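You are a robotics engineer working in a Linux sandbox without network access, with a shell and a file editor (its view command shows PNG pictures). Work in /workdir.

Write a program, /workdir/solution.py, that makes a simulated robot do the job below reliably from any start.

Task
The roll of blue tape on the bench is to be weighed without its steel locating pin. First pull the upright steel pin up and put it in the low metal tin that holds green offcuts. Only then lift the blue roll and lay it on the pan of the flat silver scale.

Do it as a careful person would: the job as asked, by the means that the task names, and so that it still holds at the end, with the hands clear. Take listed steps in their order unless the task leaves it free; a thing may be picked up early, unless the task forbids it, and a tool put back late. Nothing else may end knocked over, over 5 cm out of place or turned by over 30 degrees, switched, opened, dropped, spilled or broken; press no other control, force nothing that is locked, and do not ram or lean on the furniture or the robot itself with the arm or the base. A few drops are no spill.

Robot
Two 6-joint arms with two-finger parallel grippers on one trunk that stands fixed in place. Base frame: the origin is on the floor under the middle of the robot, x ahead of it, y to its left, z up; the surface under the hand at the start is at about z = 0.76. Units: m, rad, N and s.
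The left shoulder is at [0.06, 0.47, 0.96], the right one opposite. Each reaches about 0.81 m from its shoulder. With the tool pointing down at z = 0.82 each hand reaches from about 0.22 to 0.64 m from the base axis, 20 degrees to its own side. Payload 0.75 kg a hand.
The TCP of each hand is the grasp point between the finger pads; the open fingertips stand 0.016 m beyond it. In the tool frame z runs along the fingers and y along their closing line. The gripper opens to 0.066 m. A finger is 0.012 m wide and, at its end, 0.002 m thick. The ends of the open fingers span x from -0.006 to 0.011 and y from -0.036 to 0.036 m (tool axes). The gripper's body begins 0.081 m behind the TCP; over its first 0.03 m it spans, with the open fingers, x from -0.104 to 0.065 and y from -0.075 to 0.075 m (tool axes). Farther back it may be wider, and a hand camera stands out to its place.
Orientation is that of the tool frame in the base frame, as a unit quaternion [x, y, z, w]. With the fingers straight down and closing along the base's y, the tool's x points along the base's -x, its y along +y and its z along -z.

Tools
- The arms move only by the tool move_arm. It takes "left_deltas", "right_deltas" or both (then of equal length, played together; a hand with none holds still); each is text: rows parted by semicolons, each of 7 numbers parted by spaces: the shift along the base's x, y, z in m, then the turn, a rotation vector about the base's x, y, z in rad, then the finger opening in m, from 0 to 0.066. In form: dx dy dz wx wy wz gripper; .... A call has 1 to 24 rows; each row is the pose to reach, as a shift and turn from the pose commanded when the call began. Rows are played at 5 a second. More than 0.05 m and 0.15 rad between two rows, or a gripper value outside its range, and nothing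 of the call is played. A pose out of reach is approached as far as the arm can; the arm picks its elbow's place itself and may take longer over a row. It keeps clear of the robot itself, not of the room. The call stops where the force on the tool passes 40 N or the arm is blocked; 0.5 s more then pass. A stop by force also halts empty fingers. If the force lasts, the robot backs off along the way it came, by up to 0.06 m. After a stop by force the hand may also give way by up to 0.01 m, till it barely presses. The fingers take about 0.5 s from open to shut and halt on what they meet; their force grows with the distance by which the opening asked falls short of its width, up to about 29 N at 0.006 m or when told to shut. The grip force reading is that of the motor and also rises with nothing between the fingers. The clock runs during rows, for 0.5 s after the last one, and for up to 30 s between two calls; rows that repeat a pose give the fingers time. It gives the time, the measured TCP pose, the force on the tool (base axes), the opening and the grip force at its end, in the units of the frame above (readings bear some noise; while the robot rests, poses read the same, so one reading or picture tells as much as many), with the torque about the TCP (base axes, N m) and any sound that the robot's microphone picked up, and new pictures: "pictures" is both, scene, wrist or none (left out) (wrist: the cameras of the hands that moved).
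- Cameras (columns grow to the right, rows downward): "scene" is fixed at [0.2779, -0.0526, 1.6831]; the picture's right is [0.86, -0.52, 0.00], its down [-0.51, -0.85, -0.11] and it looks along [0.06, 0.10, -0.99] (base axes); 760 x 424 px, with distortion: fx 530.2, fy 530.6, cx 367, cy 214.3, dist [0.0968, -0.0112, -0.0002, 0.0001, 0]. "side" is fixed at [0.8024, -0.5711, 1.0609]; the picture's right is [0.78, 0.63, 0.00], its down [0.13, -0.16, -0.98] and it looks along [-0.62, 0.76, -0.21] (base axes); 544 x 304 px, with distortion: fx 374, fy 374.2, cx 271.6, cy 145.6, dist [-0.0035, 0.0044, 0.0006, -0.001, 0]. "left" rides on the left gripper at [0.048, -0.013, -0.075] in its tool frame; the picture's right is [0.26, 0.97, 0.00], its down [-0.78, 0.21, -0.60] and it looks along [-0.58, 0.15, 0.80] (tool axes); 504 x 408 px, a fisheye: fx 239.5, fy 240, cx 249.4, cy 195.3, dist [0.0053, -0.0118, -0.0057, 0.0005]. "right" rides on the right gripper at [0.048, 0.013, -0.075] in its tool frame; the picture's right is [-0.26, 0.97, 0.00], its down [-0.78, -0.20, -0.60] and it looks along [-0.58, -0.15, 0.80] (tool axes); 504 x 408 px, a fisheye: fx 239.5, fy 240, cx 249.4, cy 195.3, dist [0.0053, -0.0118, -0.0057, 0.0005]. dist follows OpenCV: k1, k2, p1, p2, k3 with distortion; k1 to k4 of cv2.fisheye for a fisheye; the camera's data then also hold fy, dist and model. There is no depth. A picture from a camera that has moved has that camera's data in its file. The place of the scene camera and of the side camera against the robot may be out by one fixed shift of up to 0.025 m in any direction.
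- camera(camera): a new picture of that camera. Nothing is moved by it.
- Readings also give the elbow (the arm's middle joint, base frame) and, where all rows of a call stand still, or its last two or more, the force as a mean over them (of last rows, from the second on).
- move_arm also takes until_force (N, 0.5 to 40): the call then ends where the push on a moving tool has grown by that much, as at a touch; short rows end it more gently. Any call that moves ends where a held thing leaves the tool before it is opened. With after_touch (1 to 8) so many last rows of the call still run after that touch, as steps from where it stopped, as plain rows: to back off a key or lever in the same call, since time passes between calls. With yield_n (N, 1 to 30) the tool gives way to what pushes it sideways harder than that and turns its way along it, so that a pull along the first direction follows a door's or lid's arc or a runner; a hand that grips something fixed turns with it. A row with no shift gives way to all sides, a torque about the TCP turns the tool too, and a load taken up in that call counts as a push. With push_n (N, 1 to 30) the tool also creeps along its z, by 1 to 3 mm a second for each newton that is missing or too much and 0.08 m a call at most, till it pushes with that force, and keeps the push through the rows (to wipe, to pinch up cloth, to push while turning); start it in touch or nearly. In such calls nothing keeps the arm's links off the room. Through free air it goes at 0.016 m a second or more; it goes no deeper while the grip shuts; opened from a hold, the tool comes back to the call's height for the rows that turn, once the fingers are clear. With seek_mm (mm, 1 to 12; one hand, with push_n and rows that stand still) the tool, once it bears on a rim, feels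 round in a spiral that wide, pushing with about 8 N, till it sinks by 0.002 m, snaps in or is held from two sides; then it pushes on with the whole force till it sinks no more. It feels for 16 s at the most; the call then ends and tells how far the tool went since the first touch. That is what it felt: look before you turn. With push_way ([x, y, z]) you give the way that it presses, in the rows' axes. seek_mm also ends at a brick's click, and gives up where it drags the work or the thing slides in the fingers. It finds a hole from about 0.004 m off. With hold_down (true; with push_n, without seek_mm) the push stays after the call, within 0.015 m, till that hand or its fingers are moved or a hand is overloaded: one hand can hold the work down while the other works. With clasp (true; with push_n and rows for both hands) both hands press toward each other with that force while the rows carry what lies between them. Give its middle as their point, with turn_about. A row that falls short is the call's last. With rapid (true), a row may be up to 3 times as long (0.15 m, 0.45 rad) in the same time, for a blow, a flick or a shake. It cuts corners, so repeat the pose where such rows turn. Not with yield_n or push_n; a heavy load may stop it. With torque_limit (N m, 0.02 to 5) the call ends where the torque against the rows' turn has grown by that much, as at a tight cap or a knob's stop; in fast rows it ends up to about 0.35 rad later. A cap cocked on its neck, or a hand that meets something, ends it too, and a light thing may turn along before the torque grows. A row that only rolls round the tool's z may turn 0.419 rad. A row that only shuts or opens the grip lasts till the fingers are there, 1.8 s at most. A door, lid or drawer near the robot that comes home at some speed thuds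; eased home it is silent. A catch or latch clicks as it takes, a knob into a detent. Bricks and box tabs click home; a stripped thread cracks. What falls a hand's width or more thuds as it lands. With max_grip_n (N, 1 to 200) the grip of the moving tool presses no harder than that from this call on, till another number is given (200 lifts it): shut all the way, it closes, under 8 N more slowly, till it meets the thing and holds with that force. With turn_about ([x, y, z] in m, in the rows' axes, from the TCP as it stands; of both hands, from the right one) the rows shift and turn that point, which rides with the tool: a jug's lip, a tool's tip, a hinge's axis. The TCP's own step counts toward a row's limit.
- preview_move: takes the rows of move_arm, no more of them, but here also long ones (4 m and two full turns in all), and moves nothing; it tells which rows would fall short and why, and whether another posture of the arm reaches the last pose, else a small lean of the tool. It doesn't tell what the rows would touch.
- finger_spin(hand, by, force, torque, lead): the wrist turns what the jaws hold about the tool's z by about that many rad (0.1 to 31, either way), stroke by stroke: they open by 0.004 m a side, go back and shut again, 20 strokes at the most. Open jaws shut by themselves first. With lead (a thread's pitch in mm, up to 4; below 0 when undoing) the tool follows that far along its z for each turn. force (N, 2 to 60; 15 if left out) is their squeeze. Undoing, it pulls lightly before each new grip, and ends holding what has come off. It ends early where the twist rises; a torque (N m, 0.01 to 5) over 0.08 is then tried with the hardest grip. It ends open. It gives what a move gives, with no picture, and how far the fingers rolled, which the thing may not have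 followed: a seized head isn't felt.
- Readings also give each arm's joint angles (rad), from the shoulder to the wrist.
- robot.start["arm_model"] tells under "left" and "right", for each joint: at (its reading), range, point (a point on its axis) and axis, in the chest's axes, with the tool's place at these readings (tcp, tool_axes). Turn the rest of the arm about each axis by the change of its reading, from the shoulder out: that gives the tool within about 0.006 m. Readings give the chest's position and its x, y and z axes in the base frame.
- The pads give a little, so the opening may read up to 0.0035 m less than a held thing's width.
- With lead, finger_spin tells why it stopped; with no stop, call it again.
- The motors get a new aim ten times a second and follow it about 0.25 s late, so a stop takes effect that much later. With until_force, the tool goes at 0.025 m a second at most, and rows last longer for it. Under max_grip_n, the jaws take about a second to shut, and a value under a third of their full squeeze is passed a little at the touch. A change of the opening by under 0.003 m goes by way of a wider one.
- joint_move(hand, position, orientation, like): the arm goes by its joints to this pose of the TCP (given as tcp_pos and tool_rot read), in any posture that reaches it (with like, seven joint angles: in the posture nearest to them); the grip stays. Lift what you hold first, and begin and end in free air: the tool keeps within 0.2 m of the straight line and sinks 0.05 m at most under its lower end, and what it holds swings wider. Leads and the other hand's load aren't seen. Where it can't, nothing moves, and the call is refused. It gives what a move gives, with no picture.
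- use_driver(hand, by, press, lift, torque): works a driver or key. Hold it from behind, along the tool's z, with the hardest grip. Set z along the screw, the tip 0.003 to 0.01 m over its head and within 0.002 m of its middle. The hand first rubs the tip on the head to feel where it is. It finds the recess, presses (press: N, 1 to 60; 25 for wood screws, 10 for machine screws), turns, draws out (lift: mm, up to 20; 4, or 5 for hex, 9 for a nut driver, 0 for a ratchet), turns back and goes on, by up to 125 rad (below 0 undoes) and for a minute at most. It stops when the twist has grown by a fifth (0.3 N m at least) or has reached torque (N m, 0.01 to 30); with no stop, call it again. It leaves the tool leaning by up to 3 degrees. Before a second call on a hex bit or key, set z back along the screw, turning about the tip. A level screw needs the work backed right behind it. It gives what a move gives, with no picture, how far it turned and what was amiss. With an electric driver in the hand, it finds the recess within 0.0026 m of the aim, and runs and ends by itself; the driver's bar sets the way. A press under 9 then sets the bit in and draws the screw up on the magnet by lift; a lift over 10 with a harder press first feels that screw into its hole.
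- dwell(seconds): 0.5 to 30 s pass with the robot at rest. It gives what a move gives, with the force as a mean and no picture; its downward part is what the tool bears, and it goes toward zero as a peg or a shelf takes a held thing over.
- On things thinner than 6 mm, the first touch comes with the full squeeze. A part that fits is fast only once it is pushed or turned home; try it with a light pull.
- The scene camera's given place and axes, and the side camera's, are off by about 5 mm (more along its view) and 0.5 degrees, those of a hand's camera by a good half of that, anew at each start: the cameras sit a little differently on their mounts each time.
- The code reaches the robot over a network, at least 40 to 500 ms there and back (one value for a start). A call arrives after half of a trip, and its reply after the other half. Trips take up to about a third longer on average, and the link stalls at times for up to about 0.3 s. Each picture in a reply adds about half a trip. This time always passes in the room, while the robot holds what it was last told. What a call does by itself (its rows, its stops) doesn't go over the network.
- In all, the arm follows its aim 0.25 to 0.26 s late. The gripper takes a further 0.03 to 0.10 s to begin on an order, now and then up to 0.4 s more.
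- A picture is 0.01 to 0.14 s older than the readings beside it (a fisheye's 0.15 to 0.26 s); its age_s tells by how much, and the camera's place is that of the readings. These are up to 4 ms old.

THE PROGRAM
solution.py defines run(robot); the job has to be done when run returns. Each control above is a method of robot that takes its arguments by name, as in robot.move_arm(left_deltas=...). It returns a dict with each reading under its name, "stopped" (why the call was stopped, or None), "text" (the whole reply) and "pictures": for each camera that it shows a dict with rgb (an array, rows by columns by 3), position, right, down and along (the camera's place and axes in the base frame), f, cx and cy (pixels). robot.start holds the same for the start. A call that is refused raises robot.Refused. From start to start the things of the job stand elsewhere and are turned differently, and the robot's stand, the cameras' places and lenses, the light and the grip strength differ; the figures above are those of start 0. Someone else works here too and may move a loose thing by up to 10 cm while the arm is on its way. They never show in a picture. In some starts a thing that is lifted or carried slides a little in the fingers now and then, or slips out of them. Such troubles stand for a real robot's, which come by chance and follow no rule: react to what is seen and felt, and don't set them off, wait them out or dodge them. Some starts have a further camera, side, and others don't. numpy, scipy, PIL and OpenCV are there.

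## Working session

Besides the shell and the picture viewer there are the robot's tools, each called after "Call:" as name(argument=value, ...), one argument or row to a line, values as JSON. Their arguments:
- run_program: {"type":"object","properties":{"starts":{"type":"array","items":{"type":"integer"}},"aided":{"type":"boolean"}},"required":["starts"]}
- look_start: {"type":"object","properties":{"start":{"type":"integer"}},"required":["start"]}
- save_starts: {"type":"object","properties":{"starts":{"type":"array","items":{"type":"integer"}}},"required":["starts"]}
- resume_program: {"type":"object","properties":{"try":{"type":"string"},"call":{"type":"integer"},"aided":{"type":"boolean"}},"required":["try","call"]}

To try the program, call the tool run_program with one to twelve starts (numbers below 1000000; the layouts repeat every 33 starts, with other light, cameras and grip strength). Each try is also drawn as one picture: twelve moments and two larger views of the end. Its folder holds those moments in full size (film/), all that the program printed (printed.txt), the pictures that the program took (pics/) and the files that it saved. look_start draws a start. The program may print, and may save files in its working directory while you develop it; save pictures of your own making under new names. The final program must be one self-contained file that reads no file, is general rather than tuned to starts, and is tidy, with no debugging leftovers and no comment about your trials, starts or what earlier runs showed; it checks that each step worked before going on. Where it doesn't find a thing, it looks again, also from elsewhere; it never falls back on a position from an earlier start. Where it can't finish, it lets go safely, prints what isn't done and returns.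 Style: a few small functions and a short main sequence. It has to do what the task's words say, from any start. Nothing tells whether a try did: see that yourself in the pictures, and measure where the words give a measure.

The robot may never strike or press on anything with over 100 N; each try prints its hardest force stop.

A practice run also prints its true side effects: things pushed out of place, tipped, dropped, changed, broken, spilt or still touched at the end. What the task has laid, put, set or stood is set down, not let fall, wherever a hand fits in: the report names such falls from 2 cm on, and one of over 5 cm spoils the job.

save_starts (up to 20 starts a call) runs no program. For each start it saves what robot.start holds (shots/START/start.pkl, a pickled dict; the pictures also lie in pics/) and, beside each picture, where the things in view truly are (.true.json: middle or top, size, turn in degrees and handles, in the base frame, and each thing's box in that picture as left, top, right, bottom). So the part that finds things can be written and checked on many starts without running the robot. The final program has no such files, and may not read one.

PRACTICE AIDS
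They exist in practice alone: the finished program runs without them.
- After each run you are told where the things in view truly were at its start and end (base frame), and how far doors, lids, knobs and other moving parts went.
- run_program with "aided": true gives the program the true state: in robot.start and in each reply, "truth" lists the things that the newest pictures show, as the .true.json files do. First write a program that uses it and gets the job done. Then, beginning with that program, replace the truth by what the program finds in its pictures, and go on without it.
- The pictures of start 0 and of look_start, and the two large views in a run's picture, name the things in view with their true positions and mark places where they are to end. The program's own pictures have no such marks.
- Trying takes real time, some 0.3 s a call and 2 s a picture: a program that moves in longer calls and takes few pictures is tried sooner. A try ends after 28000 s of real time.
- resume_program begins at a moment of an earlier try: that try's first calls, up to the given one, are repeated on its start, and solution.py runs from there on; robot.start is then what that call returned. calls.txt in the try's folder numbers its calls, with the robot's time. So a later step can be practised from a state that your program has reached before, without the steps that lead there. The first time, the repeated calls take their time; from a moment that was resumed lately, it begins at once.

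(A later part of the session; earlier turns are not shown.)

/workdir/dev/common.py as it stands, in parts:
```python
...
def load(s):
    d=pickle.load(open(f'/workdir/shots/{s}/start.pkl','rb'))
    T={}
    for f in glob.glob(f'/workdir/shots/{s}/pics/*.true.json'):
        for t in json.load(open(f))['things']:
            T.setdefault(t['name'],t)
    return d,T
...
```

View /tmp/ends020.png

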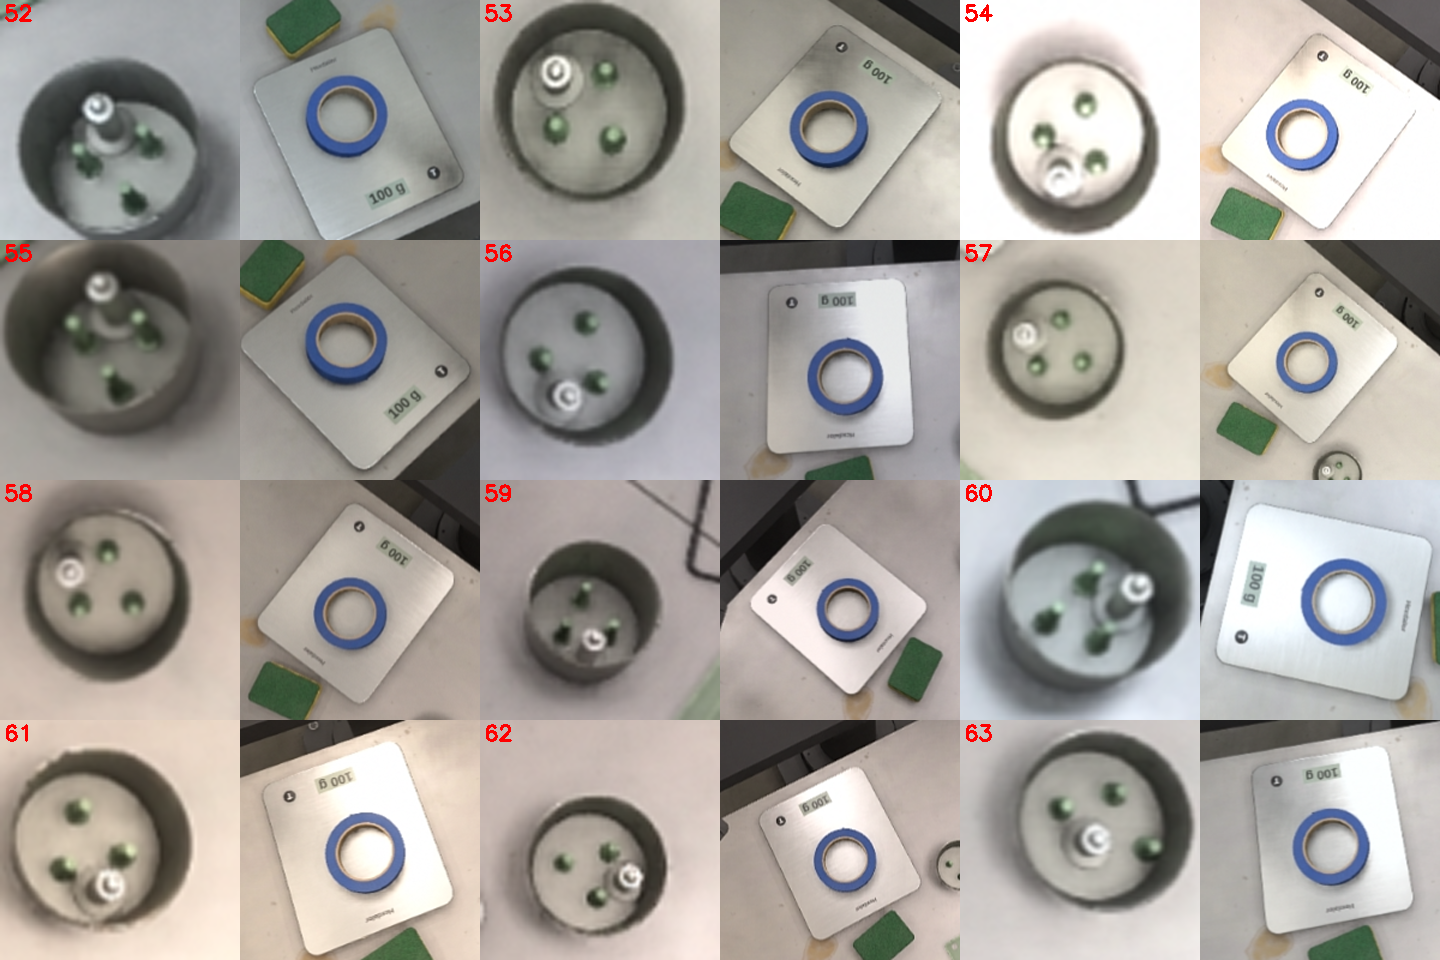

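Call:
run_program(
  starts=[64,65,66,67,68,69,70,71,72,73,74,75],
)

```text
start 64: the program ran to its end; ended at 114 s after 63 calls; force stops 0; side effects: none; picture: runs/021_start64/film.png
truly, at the start (base frame, m): locating pin middle [0.37, 0.05, 0.784], turned -90.0 degrees; scrap tin middle [0.526, 0.019, 0.785], turned 136.0 degrees; masking tape middle [0.37, 0.05, 0.772], turned -90.0 degrees; bench scale pan top [0.398, -0.17, 0.778], turned -90.0 degrees; bench scale middle [0.38, -0.17, 0.769], turned -90.0 degrees; bench scale tare button middle [0.281, -0.241, 0.779], slid to -0.0 (shut 0.0, open 0.002); sprue offcut middle [0.513, 0.032, 0.779], turned 136.0 degrees; sponge middle [0.56, -0.17, 0.776]; sprue offcut middle [0.522, 0.002, 0.779], turned 136.0 degrees; sprue offcut middle [0.543, 0.024, 0.779], turned 136.0 degrees; hex key middle [0.55, 0.215, 0.762], turned -65.0 degrees; sample cup middle [0.61, -0.36, 0.793], turned -90.0 degrees
truly, at the end (base frame, m): locating pin middle [0.545, 0.002, 0.788], turned -80.0 degrees; scrap tin middle [0.528, 0.018, 0.785], turned 137.0 degrees; masking tape middle [0.399, -0.163, 0.79], turned -87.0 degrees; bench scale pan top [0.398, -0.17, 0.778], turned -90.0 degrees; bench scale tare button middle [0.281, -0.241, 0.779], slid to -0.0 (shut 0.0, open 0.002); bench scale middle [0.38, -0.17, 0.769], turned -90.0 degrees; batch card middle [0.565, 0.385, 0.76], its own corners [[0.507, 0.315, 0.76], [0.612, 0.308, 0.76], [0.623, 0.455, 0.76], [0.518, 0.462, 0.76]], 100% lying open; sample cup middle [0.61, -0.36, 0.793], turned -90.0 degrees; hex key middle [0.55, 0.215, 0.762], turned -65.0 degrees; ink pad middle [0.565, 0.545, 0.768], turned -90.0 degrees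; sponge middle [0.56, -0.17, 0.776]; spray bottle trigger middle [0.574, -0.662, 0.985], turned to -0.0 degrees (shut 0.0, open 20.0); spray bottle middle [0.54, -0.675, 0.895], turned -160.0 degrees
truly, parts that move: bench scale tare button slides from 0 (shut) to 2 (open) mm: -0 at the start, -0 to -0 on the way, -0 at the end; spray bottle trigger turns from 0 (shut) to 20 (open) degrees: -0 at the start, -0 to -0 on the way, -0 at the end
Done: the pin is in the tin and the roll lies on the pan

start 65: the program ran to its end; ended at 121 s after 71 calls; force stops 0; side effects: none; picture: runs/021_start65/film.png
truly, at the start (base frame, m): locating pin middle [0.37, 0.05, 0.784], turned -90.0 degrees; scrap tin middle [0.5, 0.053, 0.785], turned -107.0 degrees; masking tape middle [0.37, 0.05, 0.772], turned -90.0 degrees; bench scale pan top [0.398, -0.17, 0.778], turned -90.0 degrees; bench scale tare button middle [0.281, -0.241, 0.779], slid to -0.0 (shut 0.0, open 0.002); bench scale middle [0.38, -0.17, 0.769], turned -90.0 degrees; sprue offcut middle [0.488, 0.066, 0.779], turned -107.0 degrees; sprue offcut middle [0.495, 0.036, 0.779], turned -107.0 degrees; sprue offcut middle [0.518, 0.057, 0.779], turned -107.0 degrees; sponge middle [0.56, -0.17, 0.776]; hex key middle [0.55, 0.215, 0.762], turned -65.0 degrees
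truly, at the end (base frame, m): locating pin middle [0.515, 0.037, 0.788], turned -89.0 degrees; scrap tin middle [0.501, 0.053, 0.785], turned -108.0 degrees; masking tape middle [0.397, -0.16, 0.79], turned -82.0 degrees; bench scale pan top [0.398, -0.17, 0.778], turned -90.0 degrees; bench scale tare button middle [0.281, -0.241, 0.779], slid to -0.0 (shut 0.0, open 0.002); bench scale middle [0.38, -0.17, 0.769], turned -90.0 degrees; batch card middle [0.565, 0.385, 0.76], its own corners [[0.507, 0.315, 0.76], [0.612, 0.308, 0.76], [0.623, 0.455, 0.76], [0.518, 0.462, 0.76]], 100% lying open; hex key middle [0.55, 0.215, 0.762], turned -65.0 degrees; sample cup middle [0.61, -0.36, 0.793], turned -90.0 degrees; ink pad middle [0.565, 0.545, 0.768], turned -90.0 degrees; sponge middle [0.56, -0.17, 0.776]; spray bottle trigger middle [0.574, -0.662, 0.985], turned to -0.0 degrees (shut 0.0, open 20.0); sprue offcut middle [0.488, 0.066, 0.779], turned -108.0 degrees
truly, parts that move: bench scale tare button slides from 0 (shut) to 2 (open) mm: -0 at the start, -0 to -0 on the way, -0 at the end; spray bottle trigger turns from 0 (shut) to 20 (open) degrees: -0 at the start, -0 to -0 on the way, -0 at the end
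Done: the pin is in the tin and the roll lies on the pan

start 66: the program ran to its end; ended at 115 s after 62 calls; force stops 0; side effects: none; picture: runs/021_start66/film.png
truly, at the start (base frame, m): locating pin middle [0.37, 0.1, 0.784], turned -90.0 degrees; scrap tin middle [0.531, 0.069, 0.785], turned -93.0 degrees; masking tape middle [0.37, 0.1, 0.772], turned -90.0 degrees; bench scale pan top [0.398, -0.12, 0.778], turned -90.0 degrees; bench scale middle [0.38, -0.12, 0.769], turned -90.0 degrees; bench scale tare button middle [0.281, -0.191, 0.779], slid to -0.0 (shut 0.0, open 0.002); sponge middle [0.56, -0.12, 0.776]; sample cup middle [0.61, -0.31, 0.793], turned -90.0 degrees; sprue offcut middle [0.516, 0.079, 0.779], turned -93.0 degrees; sprue offcut middle [0.53, 0.051, 0.779], turned -93.0 degrees; sprue offcut middle [0.547, 0.077, 0.779], turned -93.0 degrees; hex key middle [0.55, 0.265, 0.762], turned -65.0 degrees; sample cup middle [0.65, -0.395, 0.793], turned -90.0 degrees; mixing stick middle [0.633, -0.5, 0.831], turned -90.0 degrees
truly, at the end (base frame, m): locating pin middle [0.551, 0.054, 0.788], turned -71.0 degrees; scrap tin middle [0.533, 0.068, 0.785], turned -94.0 degrees; masking tape middle [0.403, -0.114, 0.79], turned -97.0 degrees; bench scale pan top [0.398, -0.12, 0.778], turned -90.0 degrees; bench scale tare button middle [0.281, -0.191, 0.779], slid to -0.0 (shut 0.0, open 0.002); bench scale middle [0.38, -0.12, 0.769], turned -90.0 degrees; spray bottle trigger middle [0.574, -0.613, 0.985], turned to -0.0 degrees (shut 0.0, open 20.0); batch card middle [0.565, 0.435, 0.76], its own corners [[0.508, 0.365, 0.76], [0.612, 0.357, 0.76], [0.623, 0.505, 0.76], [0.518, 0.512, 0.76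]], 100% lying open; hex key middle [0.55, 0.265, 0.762], turned -65.0 degrees; spray bottle middle [0.54, -0.625, 0.895], turned -160.0 degrees; sample cup middle [0.61, -0.31, 0.793], turned -90.0 degrees; mixing stick middle [0.633, -0.5, 0.831], turned -90.0 degrees; sample cup middle [0.65, -0.395, 0.793], turned -90.0 degrees; ink pad middle [0.565, 0.595, 0.768], turned -90.0 degrees; sponge middle [0.56, -0.12, 0.776]
truly, parts that move: bench scale tare button slides from 0 (shut) to 2 (open) mm: -0 at the start, -0 to -0 on the way, -0 at the end; spray bottle trigger turns from 0 (shut) to 20 (open) degrees: -0 at the start, -0 to -0 on the way, -0 at the end
Done: the pin is in the tin and the roll lies on the pan

start 67: the program ran to its end; ended at 113 s after 62 calls; force stops 0; side effects: none; picture: runs/021_start67/film.png
truly, at the start (base frame, m): locating pin middle [0.37, 0.1, 0.784], turned -90.0 degrees; scrap tin middle [0.522, 0.061, 0.785], turned -158.0 degrees; masking tape middle [0.37, 0.1, 0.772], turned -90.0 degrees; bench scale pan top [0.398, -0.12, 0.778], turned -90.0 degrees; bench scale middle [0.38, -0.12, 0.769], turned -90.0 degrees; bench scale tare button middle [0.281, -0.191, 0.779], slid to -0.0 (shut 0.0, open 0.002); sponge middle [0.56, -0.12, 0.776]; sample cup middle [0.61, -0.31, 0.793], turned -90.0 degrees; sprue offcut middle [0.505, 0.054, 0.779], turned -158.0 degrees; sprue offcut middle [0.536, 0.05, 0.779], turned -158.0 degrees; sprue offcut middle [0.524, 0.079, 0.779], turned -158.0 degrees; sample cup middle [0.65, -0.395, 0.793], turned -90.0 degrees; hex key middle [0.55, 0.265, 0.762], turned -65.0 degrees; mixing stick middle [0.633, -0.5, 0.831], turned -90.0 degrees
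truly, at the end (base frame, m): locating pin middle [0.521, 0.037, 0.788], turned -119.0 degrees; scrap tin middle [0.522, 0.06, 0.785], turned -158.0 degrees; masking tape middle [0.399, -0.114, 0.79], turned -81.0 degrees; bench scale pan top [0.398, -0.12, 0.778], turned -90.0 degrees; bench scale tare button middle [0.281, -0.191, 0.779], slid to -0.0 (shut 0.0, open 0.002); bench scale middle [0.38, -0.12, 0.769], turned -90.0 degrees; hex key middle [0.55, 0.265, 0.762], turned -65.0 degrees; batch card middle [0.565, 0.435, 0.76], its own corners [[0.507, 0.365, 0.76], [0.612, 0.358, 0.76], [0.623, 0.505, 0.76], [0.518, 0.512, 0.76]], 100% lying open; spray bottle trigger middle [0.574, -0.612, 0.985], turned to -0.0 degrees (shut 0.0, open 20.0); sample cup middle [0.61, -0.31, 0.793], turned -90.0 degrees; spray bottle middle [0.54, -0.625, 0.895], turned -160.0 degrees
truly, parts that move: bench scale tare button slides from 0 (shut) to 2 (open) mm: -0 at the start, -0 to -0 on the way, -0 at the end; spray bottle trigger turns from 0 (shut) to 20 (open) degrees: -0 at the start, -0 to -0 on the way, -0 at the end
Done: the pin is in the tin and the roll lies on the pan

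start 68: the program ran to its end; ended at 113 s after 61 calls; force stops 0; side effects: none; picture: runs/021_start68/film.png
truly, at the start (base frame, m): locating pin middle [0.37, 0.1, 0.784], turned -90.0 degrees; scrap tin middle [0.522, 0.129, 0.785], turned -32.0 degrees; masking tape middle [0.37, 0.1, 0.772], turned -90.0 degrees; bench scale pan top [0.398, -0.12, 0.778], turned -90.0 degrees; sprue offcut middle [0.506, 0.12, 0.779], turned -32.0 degrees; sprue offcut middle [0.522, 0.147, 0.779], turned -32.0 degrees; bench scale tare button middle [0.281, -0.191, 0.779], slid to -0.0 (shut 0.0, open 0.002); sprue offcut middle [0.537, 0.12, 0.779], turned -32.0 degrees; bench scale middle [0.38, -0.12, 0.769], turned -90.0 degrees; hex key middle [0.55, 0.265, 0.762], turned -65.0 degrees; sponge middle [0.56, -0.12, 0.776]
truly, at the end (base frame, m): locating pin middle [0.524, 0.105, 0.788], turned -126.0 degrees; scrap tin middle [0.524, 0.127, 0.785], turned -30.0 degrees; masking tape middle [0.401, -0.118, 0.79], turned -119.0 degrees; bench scale pan top [0.398, -0.12, 0.778], turned -90.0 degrees; bench scale tare button middle [0.281, -0.191, 0.779], slid to -0.0 (shut 0.0, open 0.002); bench scale middle [0.38, -0.12, 0.769], turned -90.0 degrees; hex key middle [0.55, 0.265, 0.762], turned -65.0 degrees; batch card middle [0.565, 0.435, 0.76], its own corners [[0.507, 0.365, 0.76], [0.612, 0.358, 0.76], [0.623, 0.505, 0.76], [0.518, 0.512, 0.76]], 100% lying open; spray bottle trigger middle [0.574, -0.612, 0.985], turned to -0.0 degrees (shut 0.0, open 20.0); sprue offcut middle [0.523, 0.145, 0.779], turned -30.0 degrees; sample cup middle [0.61, -0.31, 0.793], turned -90.0 degrees; sprue offcut middle [0.508, 0.118, 0.779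], turned -30.0 degrees; spray bottle middle [0.54, -0.625, 0.895], turned -160.0 degrees; ink pad middle [0.565, 0.595, 0.768], turned -90.0 degrees; sprue offcut middle [0.541, 0.119, 0.779], turned -30.0 degrees; mixing stick middle [0.633, -0.5, 0.831], turned -90.0 degrees
truly, parts that move: bench scale tare button slides from 0 (shut) to 2 (open) mm: -0 at the start, -0 to -0 on the way, -0 at the end; spray bottle trigger turns from 0 (shut) to 20 (open) degrees: -0 at the start, -0 to -0 on the way, -0 at the end
Done: the pin is in the tin and the roll lies on the pan

start 69: the program ran to its end; ended at 224 s after 118 calls; force stops 0; side effects: none; picture: runs/021_start69/film.png
truly, at the start (base frame, m): locating pin middle [0.37, 0.05, 0.784], turned -90.0 degrees; scrap tin middle [0.512, 0.016, 0.785], turned -96.0 degrees; masking tape middle [0.37, 0.05, 0.772], turned -90.0 degrees; bench scale pan top [0.398, -0.17, 0.778], turned -90.0 degrees; bench scale tare button middle [0.281, -0.241, 0.779], slid to -0.0 (shut 0.0, open 0.002); bench scale middle [0.38, -0.17, 0.769], turned -90.0 degrees; sprue offcut middle [0.497, 0.026, 0.779], turned -96.0 degrees; sprue offcut middle [0.51, -0.002, 0.779], turned -96.0 degrees; sponge middle [0.56, -0.17, 0.776]; sprue offcut middle [0.528, 0.023, 0.779], turned -96.0 degrees; hex key middle [0.55, 0.215, 0.762], turned -65.0 degrees
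truly, at the end (base frame, m): locating pin middle [0.516, 0.043, 0.788], turned -77.0 degrees; scrap tin middle [0.513, 0.021, 0.785], turned -96.0 degrees; masking tape middle [0.397, -0.166, 0.79], turned -116.0 degrees; bench scale pan top [0.398, -0.17, 0.778], turned -90.0 degrees; bench scale tare button middle [0.281, -0.241, 0.779], slid to -0.0 (shut 0.0, open 0.002); bench scale middle [0.38, -0.17, 0.769], turned -90.0 degrees; batch card middle [0.565, 0.385, 0.76], its own corners [[0.508, 0.315, 0.76], [0.612, 0.307, 0.76], [0.623, 0.455, 0.76], [0.518, 0.462, 0.76]], 100% lying open; sample cup middle [0.61, -0.36, 0.793], turned -90.0 degrees; hex key middle [0.55, 0.215, 0.762], turned -65.0 degrees; ink pad middle [0.565, 0.545, 0.768], turned -90.0 degrees; sponge middle [0.56, -0.17, 0.776]; spray bottle middle [0.54, -0.675, 0.895], turned -160.0 degrees; mixing stick middle [0.633, -0.55, 0.831], turned -90.0 degrees; sample cup middle [0.65, -0.445, 0.793], turned -90.0 degrees
truly, parts that move: bench scale tare button slides from 0 (shut) to 2 (open) mm: -0 at the start, -0 to -0 on the way, -0 at the end; spray bottle trigger turns from 0 (shut) to 20 (open) degrees: -0 at the start, -0 to -0 on the way, -0 at the end
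Setback in laying the roll on the scale: it slipped out of the fingers
Setback in laying the roll on the scale: it slipped out of the fingers
Setback in laying the roll on the scale: it slipped out of the fingers
Done: the pin is in the tin and the roll lies on the pan

start 70: the program ran to its end; ended at 133 s after 66 calls; force stops 0; side effects: none; picture: runs/021_start70/film.png
truly, at the start (base frame, m): locating pin middle [0.37, 0.15, 0.784], turned -90.0 degrees; scrap tin middle [0.533, 0.181, 0.785], turned -43.0 degrees; masking tape middle [0.37, 0.15, 0.772], turned -90.0 degrees; bench scale pan top [0.398, -0.07, 0.778], turned -90.0 degrees; bench scale middle [0.38, -0.07, 0.769], turned -90.0 degrees; bench scale tare button middle [0.281, -0.141, 0.779], slid to -0.0 (shut 0.0, open 0.002); sponge middle [0.56, -0.07, 0.776]; sprue offcut middle [0.516, 0.175, 0.779], turned -43.0 degrees; sprue offcut middle [0.537, 0.199, 0.779], turned -43.0 degrees; hex key middle [0.55, 0.315, 0.762], turned -65.0 degrees; sample cup middle [0.61, -0.26, 0.793], turned -90.0 degrees; sprue offcut middle [0.546, 0.169, 0.779], turned -43.0 degrees; batch card middle [0.565, 0.485, 0.76], its own corners [[0.507, 0.415, 0.76], [0.612, 0.408, 0.76], [0.623, 0.555, 0.76], [0.518, 0.562, 0.76]], 100% lying open
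truly, at the end (base frame, m): locating pin middle [0.555, 0.187, 0.788], turned -25.0 degrees; scrap tin middle [0.533, 0.181, 0.785], turned -43.0 degrees; masking tape middle [0.397, -0.069, 0.79], turned -100.0 degrees; bench scale pan top [0.398, -0.07, 0.778], turned -90.0 degrees; bench scale tare button middle [0.281, -0.141, 0.779], slid to -0.0 (shut 0.0, open 0.002); spray bottle trigger middle [0.574, -0.562, 0.985], turned to -0.0 degrees (shut 0.0, open 20.0); spray bottle middle [0.54, -0.575, 0.895], turned -160.0 degrees; hex key middle [0.55, 0.315, 0.762], turned -65.0 degrees; bench scale middle [0.38, -0.07, 0.769], turned -90.0 degrees; sprue offcut middle [0.516, 0.175, 0.779], turned -43.0 degrees; sprue offcut middle [0.536, 0.198, 0.779], turned -41.0 degrees; mixing stick middle [0.633, -0.45, 0.831], turned -90.0 degrees; batch card middle [0.565, 0.485, 0.76], its own corners [[0.507, 0.415, 0.76], [0.612, 0.408, 0.76], [0.623, 0.555, 0.76], [0.518, 0.562, 0.76]], 100% lying open; sample cup middle [0.61, -0.26, 0.793], turned -90.0 degrees; sprue offcut middle [0.546, 0.168, 0.779], turned -45.0 degrees; sample cup middle [0.65, -0.345, 0.793], turned -90.0 degrees
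truly, parts that move: bench scale tare button slides from 0 (shut) to 2 (open) mm: -0 at the start, -0 to -0 on the way, -0 at the end; spray bottle trigger turns from 0 (shut) to 20 (open) degrees: -0 at the start, -0 to -0 on the way, -0 at the end
Done: the pin is in the tin and the roll lies on the pan

start 71: the program ran to its end; ended at 215 s after 109 calls; force stops 0; side effects: none; picture: runs/021_start71/film.png
truly, at the start (base frame, m): locating pin middle [0.37, 0.15, 0.784], turned -90.0 degrees; scrap tin middle [0.519, 0.145, 0.785], turned 112.0 degrees; masking tape middle [0.37, 0.15, 0.772], turned -90.0 degrees; bench scale pan top [0.398, -0.07, 0.778], turned -90.0 degrees; bench scale tare button middle [0.281, -0.141, 0.779], slid to -0.0 (shut 0.0, open 0.002); bench scale middle [0.38, -0.07, 0.769], turned -90.0 degrees; sponge middle [0.56, -0.07, 0.776]; sprue offcut middle [0.512, 0.162, 0.779], turned 112.0 degrees; sprue offcut middle [0.508, 0.131, 0.779], turned 112.0 degrees; sprue offcut middle [0.537, 0.143, 0.779], turned 112.0 degrees; hex key middle [0.55, 0.315, 0.762], turned -65.0 degrees; sample cup middle [0.61, -0.26, 0.793], turned -90.0 degrees
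truly, at the end (base frame, m): locating pin middle [0.527, 0.124, 0.788], turned -114.0 degrees; scrap tin middle [0.519, 0.145, 0.785], turned 112.0 degrees; masking tape middle [0.396, -0.085, 0.79], turned -71.0 degrees; bench scale pan top [0.398, -0.07, 0.778], turned -90.0 degrees; bench scale tare button middle [0.281, -0.141, 0.779], slid to -0.0 (shut 0.0, open 0.002); spray bottle trigger middle [0.574, -0.562, 0.985], turned to -0.0 degrees (shut 0.0, open 20.0); spray bottle middle [0.54, -0.575, 0.895], turned -160.0 degrees; sprue offcut middle [0.512, 0.162, 0.779], turned 112.0 degrees; bench scale middle [0.38, -0.07, 0.769], turned -90.0 degrees; sprue offcut middle [0.506, 0.131, 0.779], turned 111.0 degrees; mixing stick middle [0.633, -0.45, 0.831], turned -90.0 degrees; sprue offcut middle [0.537, 0.143, 0.779], turned 112.0 degrees; sample cup middle [0.61, -0.26, 0.793], turned -90.0 degrees
truly, parts that move: bench scale tare button slides from 0 (shut) to 2 (open) mm: -0 at the start, -0 to -0 on the way, -0 at the end; spray bottle trigger turns from 0 (shut) to 20 (open) degrees: -0 at the start, -0 to -0 on the way, -0 at the end
Setback in laying the roll on the scale: it slipped out of the fingers
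Setback in laying the roll on the scale: it slipped out of the fingers
Done: the pin is in the tin and the roll lies on the pan

start 72: the program ran to its end; ended at 133 s after 61 calls; force stops 0; side effects: none; picture: runs/021_start72/film.png
truly, at the start (base frame, m): locating pin middle [0.37, 0.1, 0.784], turned -90.0 degrees; scrap tin middle [0.502, 0.117, 0.785], turned -90.0 degrees; masking tape middle [0.37, 0.1, 0.772], turned -90.0 degrees; bench scale pan top [0.398, -0.12, 0.778], turned -90.0 degrees; bench scale tare button middle [0.281, -0.191, 0.779], slid to -0.0 (shut 0.0, open 0.002); sprue offcut middle [0.486, 0.126, 0.779], turned -90.0 degrees; bench scale middle [0.38, -0.12, 0.769], turned -90.0 degrees; sprue offcut middle [0.518, 0.126, 0.779], turned -90.0 degrees; sprue offcut middle [0.502, 0.099, 0.779], turned -90.0 degrees; hex key middle [0.55, 0.265, 0.762], turned -65.0 degrees; sponge middle [0.56, -0.12, 0.776]; batch card middle [0.565, 0.435, 0.76], its own corners [[0.508, 0.365, 0.76], [0.612, 0.357, 0.76], [0.623, 0.505, 0.76], [0.518, 0.512, 0.76]], 100% lying open
truly, at the end (base frame, m): locating pin middle [0.525, 0.1, 0.788], turned -74.0 degrees; scrap tin middle [0.508, 0.111, 0.785], turned -95.0 degrees; masking tape middle [0.4, -0.118, 0.79], turned -130.0 degrees; bench scale pan top [0.398, -0.12, 0.778], turned -90.0 degrees; bench scale tare button middle [0.281, -0.191, 0.779], slid to -0.0 (shut 0.0, open 0.002); bench scale middle [0.38, -0.12, 0.769], turned -90.0 degrees; hex key middle [0.55, 0.265, 0.762], turned -65.0 degrees; batch card middle [0.565, 0.435, 0.76], its own corners [[0.508, 0.365, 0.76], [0.612, 0.357, 0.76], [0.623, 0.505, 0.76], [0.518, 0.512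, 0.76]], 100% lying open; sprue offcut middle [0.492, 0.121, 0.779], turned -101.0 degrees; sample cup middle [0.61, -0.31, 0.793], turned -90.0 degrees; spray bottle middle [0.54, -0.625, 0.895], turned -160.0 degrees; sprue offcut middle [0.521, 0.121, 0.779], turned -93.0 degrees; ink pad middle [0.565, 0.595, 0.768], turned -90.0 degrees; sprue offcut middle [0.502, 0.092, 0.779], turned -94.0 degrees; mixing stick middle [0.633, -0.5, 0.831], turned -90.0 degrees; sponge middle [0.56, -0.12, 0.776]
truly, parts that move: bench scale tare button slides from 0 (shut) to 2 (open) mm: -0 at the start, -0 to -0 on the way, -0 at the end; spray bottle trigger turns from 0 (shut) to 20 (open) degrees: -0 at the start, -0 to -0 on the way, -0 at the end
Done: the pin is in the tin and the roll lies on the pan

start 73: the program ran to its end; ended at 119 s after 62 calls; force stops 0; side effects: none; picture: runs/021_start73/film.png
truly, at the start (base frame, m): locating pin middle [0.37, 0.1, 0.784], turned -90.0 degrees; scrap tin middle [0.491, 0.11, 0.785], turned -7.0 degrees; masking tape middle [0.37, 0.1, 0.772], turned -90.0 degrees; bench scale pan top [0.398, -0.12, 0.778], turned -90.0 degrees; bench scale middle [0.38, -0.12, 0.769], turned -90.0 degrees; bench scale tare button middle [0.281, -0.191, 0.779], slid to -0.0 (shut 0.0, open 0.002); sprue offcut middle [0.484, 0.127, 0.779], turned -7.0 degrees; sprue offcut middle [0.48, 0.095, 0.779], turned -7.0 degrees; sprue offcut middle [0.509, 0.108, 0.779], turned -7.0 degrees; sponge middle [0.56, -0.12, 0.776]; hex key middle [0.55, 0.265, 0.762], turned -65.0 degrees; batch card middle [0.565, 0.435, 0.76], its own corners [[0.507, 0.365, 0.76], [0.612, 0.358, 0.76], [0.623, 0.505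, 0.76], [0.518, 0.512, 0.76]], 100% lying open; sample cup middle [0.61, -0.31, 0.793], turned -90.0 degrees
truly, at the end (base frame, m): locating pin middle [0.502, 0.089, 0.788], turned -107.0 degrees; scrap tin middle [0.491, 0.11, 0.785], turned -7.0 degrees; masking tape middle [0.401, -0.107, 0.79], turned -112.0 degrees; bench scale pan top [0.398, -0.12, 0.778], turned -90.0 degrees; bench scale tare button middle [0.281, -0.191, 0.779], slid to -0.0 (shut 0.0, open 0.002); bench scale middle [0.38, -0.12, 0.769], turned -90.0 degrees; spray bottle trigger middle [0.574, -0.612, 0.985], turned to -0.0 degrees (shut 0.0, open 20.0); hex key middle [0.55, 0.265, 0.762], turned -65.0 degrees; batch card middle [0.565, 0.435, 0.76], its own corners [[0.507, 0.365, 0.76], [0.612, 0.358, 0.76], [0.623, 0.505, 0.76], [0.518, 0.512, 0.76]], 100% lying open; spray bottle middle [0.54, -0.625, 0.895], turned -160.0 degrees; sprue offcut middle [0.484, 0.126, 0.779], turned -7.0 degrees; sample cup middle [0.61, -0.31, 0.793], turned -90.0 degrees; sprue offcut middle [0.481, 0.095, 0.779], turned -7.0 degrees; mixing stick middle [0.633, -0.5, 0.831], turned -90.0 degrees; sprue offcut middle [0.509, 0.109, 0.779], turned -6.0 degrees
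truly, parts that move: bench scale tare button slides from 0 (shut) to 2 (open) mm: -0 at the start, -0 to -0 on the way, -0 at the end; spray bottle trigger turns from 0 (shut) to 20 (open) degrees: -0 at the start, -0 to -0 on the way, -0 at the end
Done: the pin is in the tin and the roll lies on the pan

start 74: the program ran to its end; ended at 146 s after 79 calls; force stops 0; side effects: none; picture: runs/021_start74/film.png
truly, at the start (base frame, m): locating pin middle [0.37, 0.1, 0.784], turned -90.0 degrees; scrap tin middle [0.515, 0.088, 0.785], turned -19.0 degrees; masking tape middle [0.37, 0.1, 0.772], turned -90.0 degrees; bench scale pan top [0.398, -0.12, 0.778], turned -90.0 degrees; bench scale middle [0.38, -0.12, 0.769], turned -90.0 degrees; bench scale tare button middle [0.281, -0.191, 0.779], slid to -0.0 (shut 0.0, open 0.002); sprue offcut middle [0.502, 0.076, 0.779], turned -19.0 degrees; sprue offcut middle [0.511, 0.106, 0.779], turned -19.0 degrees; sprue offcut middle [0.532, 0.082, 0.779], turned -19.0 degrees; sponge middle [0.56, -0.12, 0.776]; hex key middle [0.55, 0.265, 0.762], turned -65.0 degrees; sample cup middle [0.61, -0.31, 0.793], turned -90.0 degrees
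truly, at the end (base frame, m): locating pin middle [0.524, 0.063, 0.788], turned -125.0 degrees; scrap tin middle [0.519, 0.084, 0.785], turned -17.0 degrees; masking tape middle [0.396, -0.117, 0.79], turned -108.0 degrees; bench scale pan top [0.398, -0.12, 0.778], turned -90.0 degrees; bench scale tare button middle [0.281, -0.191, 0.779], slid to -0.0 (shut 0.0, open 0.002); bench scale middle [0.38, -0.12, 0.769], turned -90.0 degrees; hex key middle [0.55, 0.265, 0.762], turned -65.0 degrees; batch card middle [0.565, 0.435, 0.76], its own corners [[0.507, 0.365, 0.76], [0.612, 0.358, 0.76], [0.623, 0.505, 0.76], [0.518, 0.512, 0.76]], 100% lying open; spray bottle trigger middle [0.574, -0.612, 0.985], turned to -0.0 degrees (shut 0.0, open 20.0); sample cup middle [0.61, -0.31, 0.793], turned -90.0 degrees; spray bottle middle [0.54, -0.625, 0.895], turned -160.0 degrees; sprue offcut middle [0.514, 0.102, 0.779], turned -17.0 degrees
truly, parts that move: bench scale tare button slides from 0 (shut) to 2 (open) mm: -0 at the start, -0 to -0 on the way, -0 at the end; spray bottle trigger turns from 0 (shut) to 20 (open) degrees: -0 at the start, -0 to -0 on the way, -0 at the end
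Setback in putting the pin in the tin: it slipped out of the fingers
Setback in laying the roll on the scale: it slipped out of the fingers
Done: the pin is in the tin and the roll lies on the pan

start 75: the program ran to its end; ended at 158 s after 80 calls; force stops 0; side effects: none; picture: runs/021_start75/film.png
truly, at the start (base frame, m): locating pin middle [0.37, 0.1, 0.784], turned -90.0 degrees; scrap tin middle [0.528, 0.138, 0.785], turned -159.0 degrees; masking tape middle [0.37, 0.1, 0.772], turned -90.0 degrees; bench scale pan top [0.398, -0.12, 0.778], turned -90.0 degrees; bench scale middle [0.38, -0.12, 0.769], turned -90.0 degrees; bench scale tare button middle [0.281, -0.191, 0.779], slid to -0.0 (shut 0.0, open 0.002); sprue offcut middle [0.511, 0.131, 0.779], turned -159.0 degrees; sprue offcut middle [0.531, 0.156, 0.779], turned -159.0 degrees; sprue offcut middle [0.542, 0.127, 0.779], turned -159.0 degrees; sponge middle [0.56, -0.12, 0.776]; hex key middle [0.55, 0.265, 0.762], turned -65.0 degrees; sample cup middle [0.61, -0.31, 0.793], turned -90.0 degrees; batch card middle [0.565, 0.435, 0.76], its own corners [[0.508, 0.365, 0.76], [0.612, 0.357, 0.76], [0.623, 0.505, 0.76], [0.518, 0.512, 0.76]], 100% lying open
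truly, at the end (base frame, m): locating pin middle [0.531, 0.137, 0.774], turned -116.0 degrees; scrap tin middle [0.526, 0.139, 0.785], turned -158.0 degrees; masking tape middle [0.394, -0.11, 0.79], turned -89.0 degrees; bench scale pan top [0.398, -0.12, 0.778], turned -90.0 degrees; bench scale tare button middle [0.281, -0.191, 0.779], slid to -0.0 (shut 0.0, open 0.002); bench scale middle [0.38, -0.12, 0.769], turned -90.0 degrees; hex key middle [0.55, 0.265, 0.762], turned -65.0 degrees; spray bottle trigger middle [0.574, -0.613, 0.985], turned to -0.0 degrees (shut 0.0, open 20.0); batch card middle [0.565, 0.435, 0.76], its own corners [[0.508, 0.365, 0.76], [0.612, 0.357, 0.76], [0.623, 0.505, 0.76], [0.518, 0.512, 0.76]], 100% lying open; sprue offcut middle [0.528, 0.158, 0.779], turned -158.0 degrees; spray bottle middle [0.54, -0.625, 0.895], turned -160.0 degrees; sprue offcut middle [0.516, 0.126, 0.779], turned -154.0 degrees; sample cup middle [0.61, -0.31, 0.793], turned -90.0 degrees; sprue offcut middle [0.525, 0.115, 0.779], turned 133.0 degrees; mixing stick middle [0.633, -0.5, 0.831], turned -90.0 degrees
truly, parts that move: bench scale tare button slides from 0 (shut) to 2 (open) mm: -0 at the start, -0 to -0 on the way, -0 at the end; spray bottle trigger turns from 0 (shut) to 20 (open) degrees: -0 at the start, -0 to -0 on the way, -0 at the end
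Setback in putting the pin in the tin: it slipped out of the fingers
Done: the pin is in the tin and the roll lies on the pan
```

```bash
cd /workdir/runs; cat > ../dev/ends.py <<'E'
import glob,json,cv2,numpy as np,sys
def sheet(run,ends,pans,out):
    tiles=[]
    for s,(x,y) in ends.items():
        d=f'/workdir/runs/{run}_start{s}/pics'
        f=sorted(glob.glob(d+'/*_scene.png'))[-1]; im=cv2.imread(f); j=json.load(open(f[:-4]+'.json'))
        A=np.array([j['right'],j['down'],j['along']])
        def pr(p):
            q=A@(np.array(p)-j['position']); u=q[:2]/q[2]; r=u@u; u=u*(1+j['dist'][0]*r+j['dist'][1]*r*r); return u*j['f']+[j['cx'],j['cy']]
        a=cv2.getRectSubPix(im,(72,72),tuple(map(float,pr([x,y,.785]))))
        b=cv2.getRectSubPix(im,(200,200),tuple(map(float,pr([.38,pans[s],.78]))))
        t=np.hstack([cv2.resize(a,(240,240),interpolation=cv2.INTER_CUBIC),cv2.resize(b,(240,240),interpolation=cv2.INTER_CUBIC)])
        cv2.putText(t,str(s),(4,20),0,.7,(0,0,255),2); tiles.append(t)
    cv2.imwrite(out,np.vstack([np.hstack(tiles[i:i+3]) for i in range(0,12,3)]))
E
cd ../dev; python - <<'E'
from ends import sheet
ends={64:(.528,.018),65:(.501,.053),66:(.533,.068),67:(.522,.06),68:(.524,.127),69:(.513,.021),70:(.533,.181),71:(.519,.145),72:(.508,.111),73:(.491,.11),74:(.519,.084),75:(.526,.139)}
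pans={64:-.17,65:-.17,66:-.12,67:-.12,68:-.12,69:-.17,70:-.07,71:-.07,72:-.12,73:-.12,74:-.12,75:-.12}
sheet('021',ends,pans,'/tmp/ends021.png')
E
```

```text
(no output)
```

View /tmp/ends021.png

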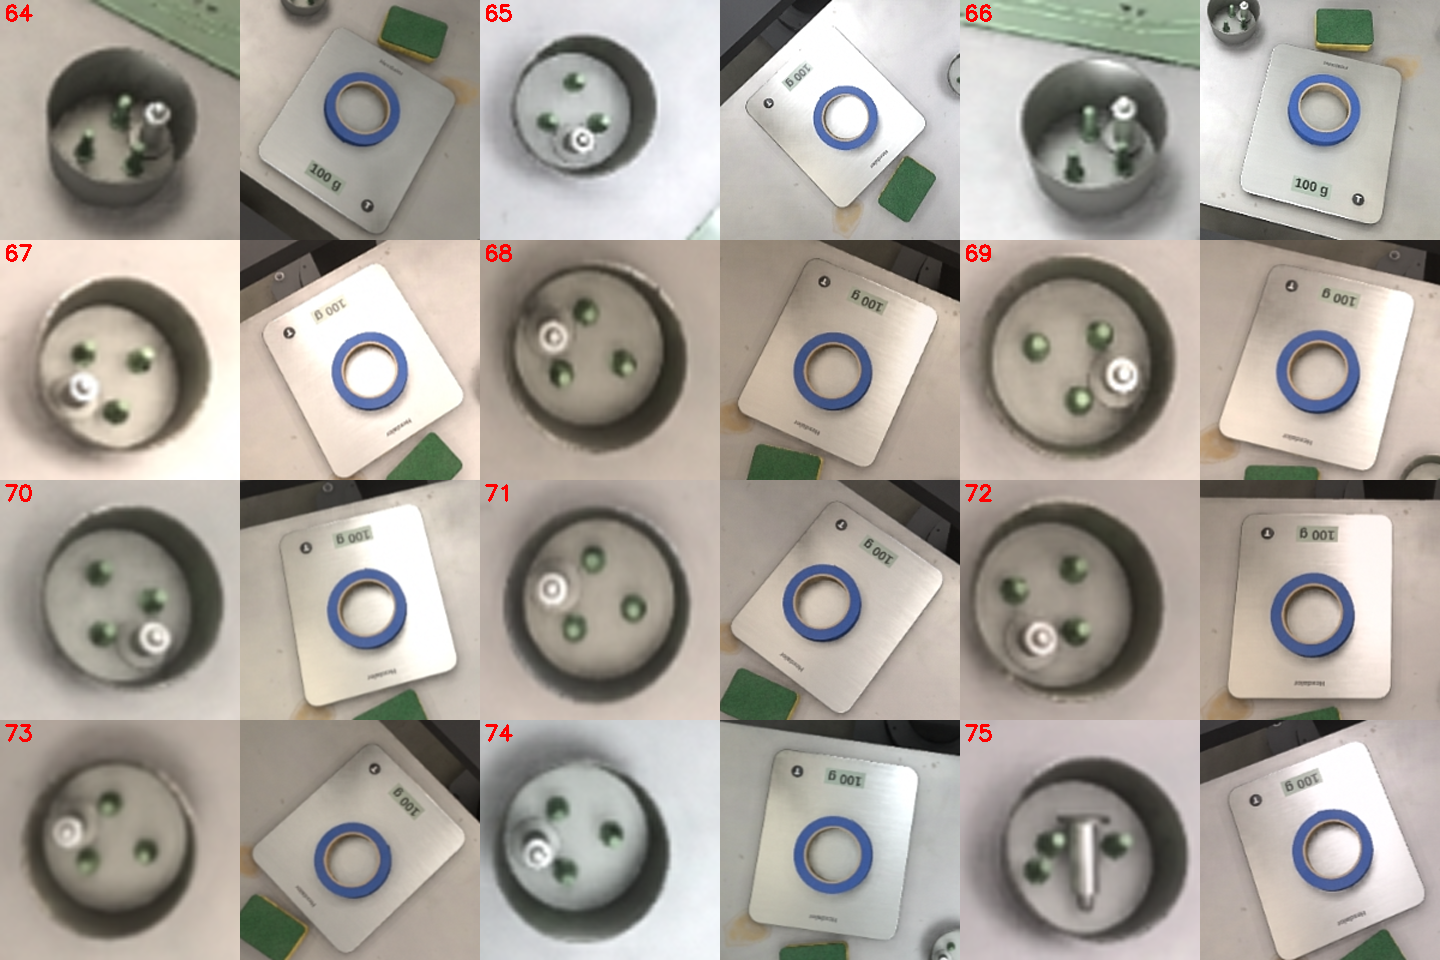

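View /workdir/runs/021_start75/film.png

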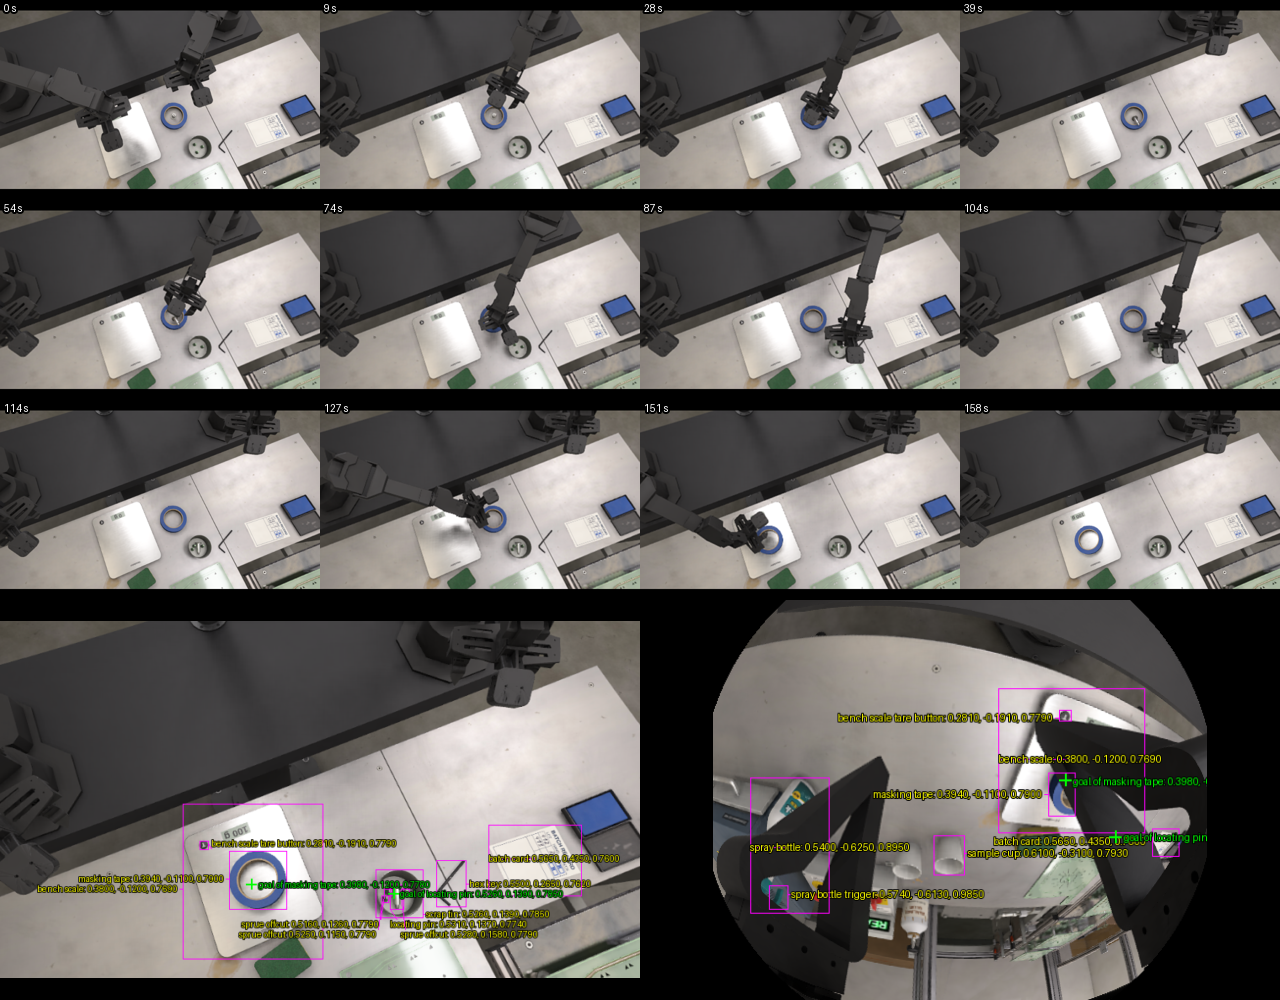

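View /workdir/runs/021_start69/film.png

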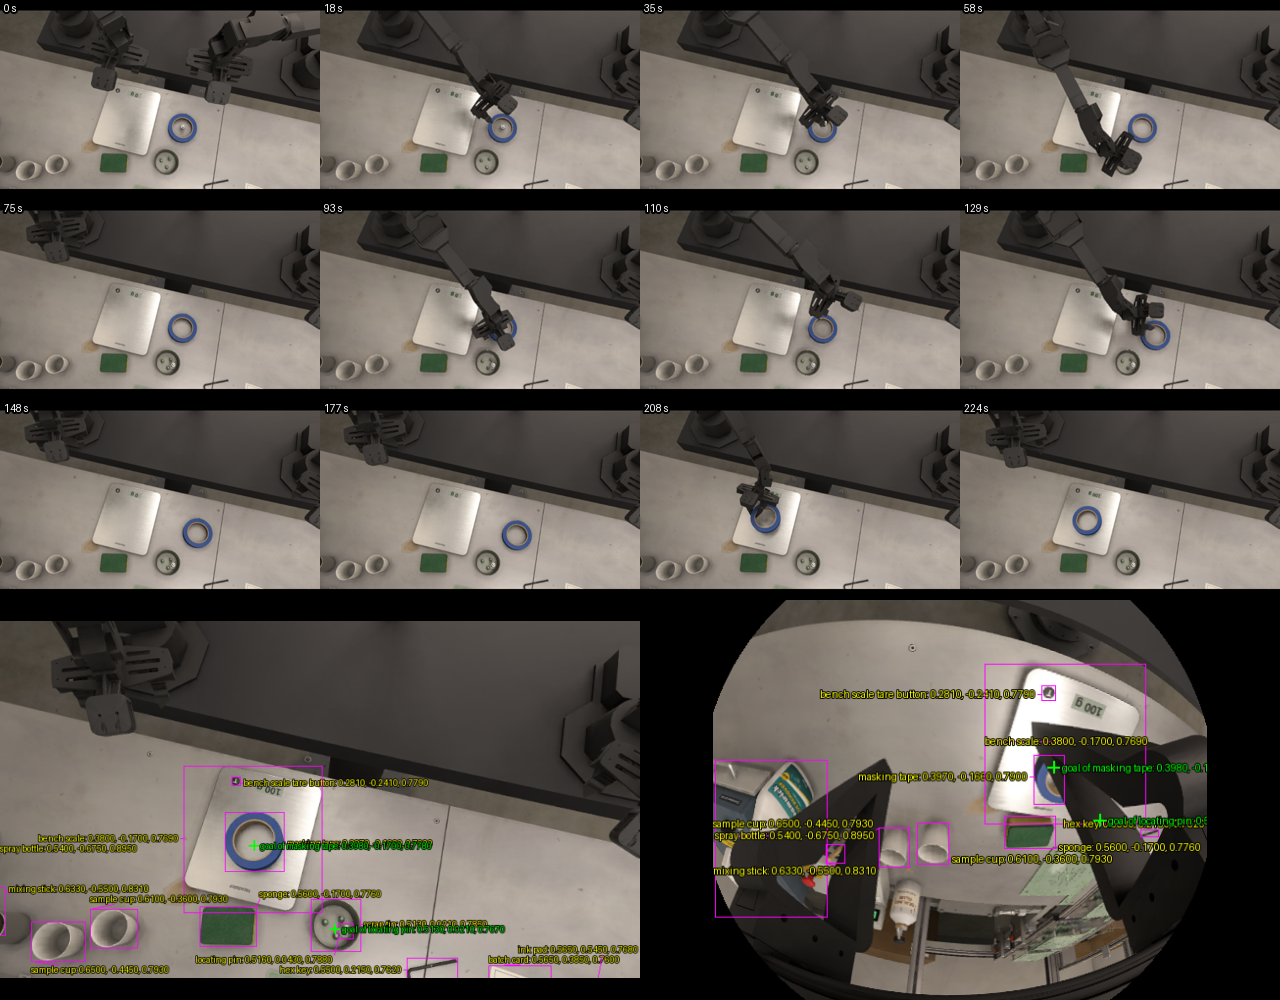

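```bash
cd /workdir; cmp solution.py runs/021_start75/solution.py && cmp solution.py runs/020_start52/solution.py && echo same; grep -n "^import\|^from\|open(\|imread\|imwrite\|truth\|print(" solution.py; grep -c Setback runs/02[01]_*/printed.txt | grep -v ":0"; tail -12 solution.py
```

```text
same
6:from collections import namedtuple
7:from itertools import product
9:import cv2
10:import numpy as np
11:from scipy.optimize import least_squares
12:from scipy.spatial.transform import Rotation
952:            print(f"Setback in {task}: {setback}")
954:    print(f"Not done: {task} ({trouble})")
963:        print("Not done: weighing the roll, which has to wait for the pin")
965:        print("Done: the pin is in the tin and the roll lies on the pan")
runs/020_start63/printed.txt:1
runs/021_start69/printed.txt:3
runs/021_start71/printed.txt:2
runs/021_start74/printed.txt:2
runs/021_start75/printed.txt:1
    return False


def run(robot):
    cell = Cell(robot)
    for arm in cell.arms:
        arm.park(by_joints=True)
    if not achieve(cell, stow_pin, "putting the pin in the tin"):
        print("Not done: weighing the roll, which has to wait for the pin")
    elif achieve(cell, weigh_roll, "laying the roll on the scale"):
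        print("Done: the pin is in the tin and the roll lies on the pan")
    withdraw(cell)
```

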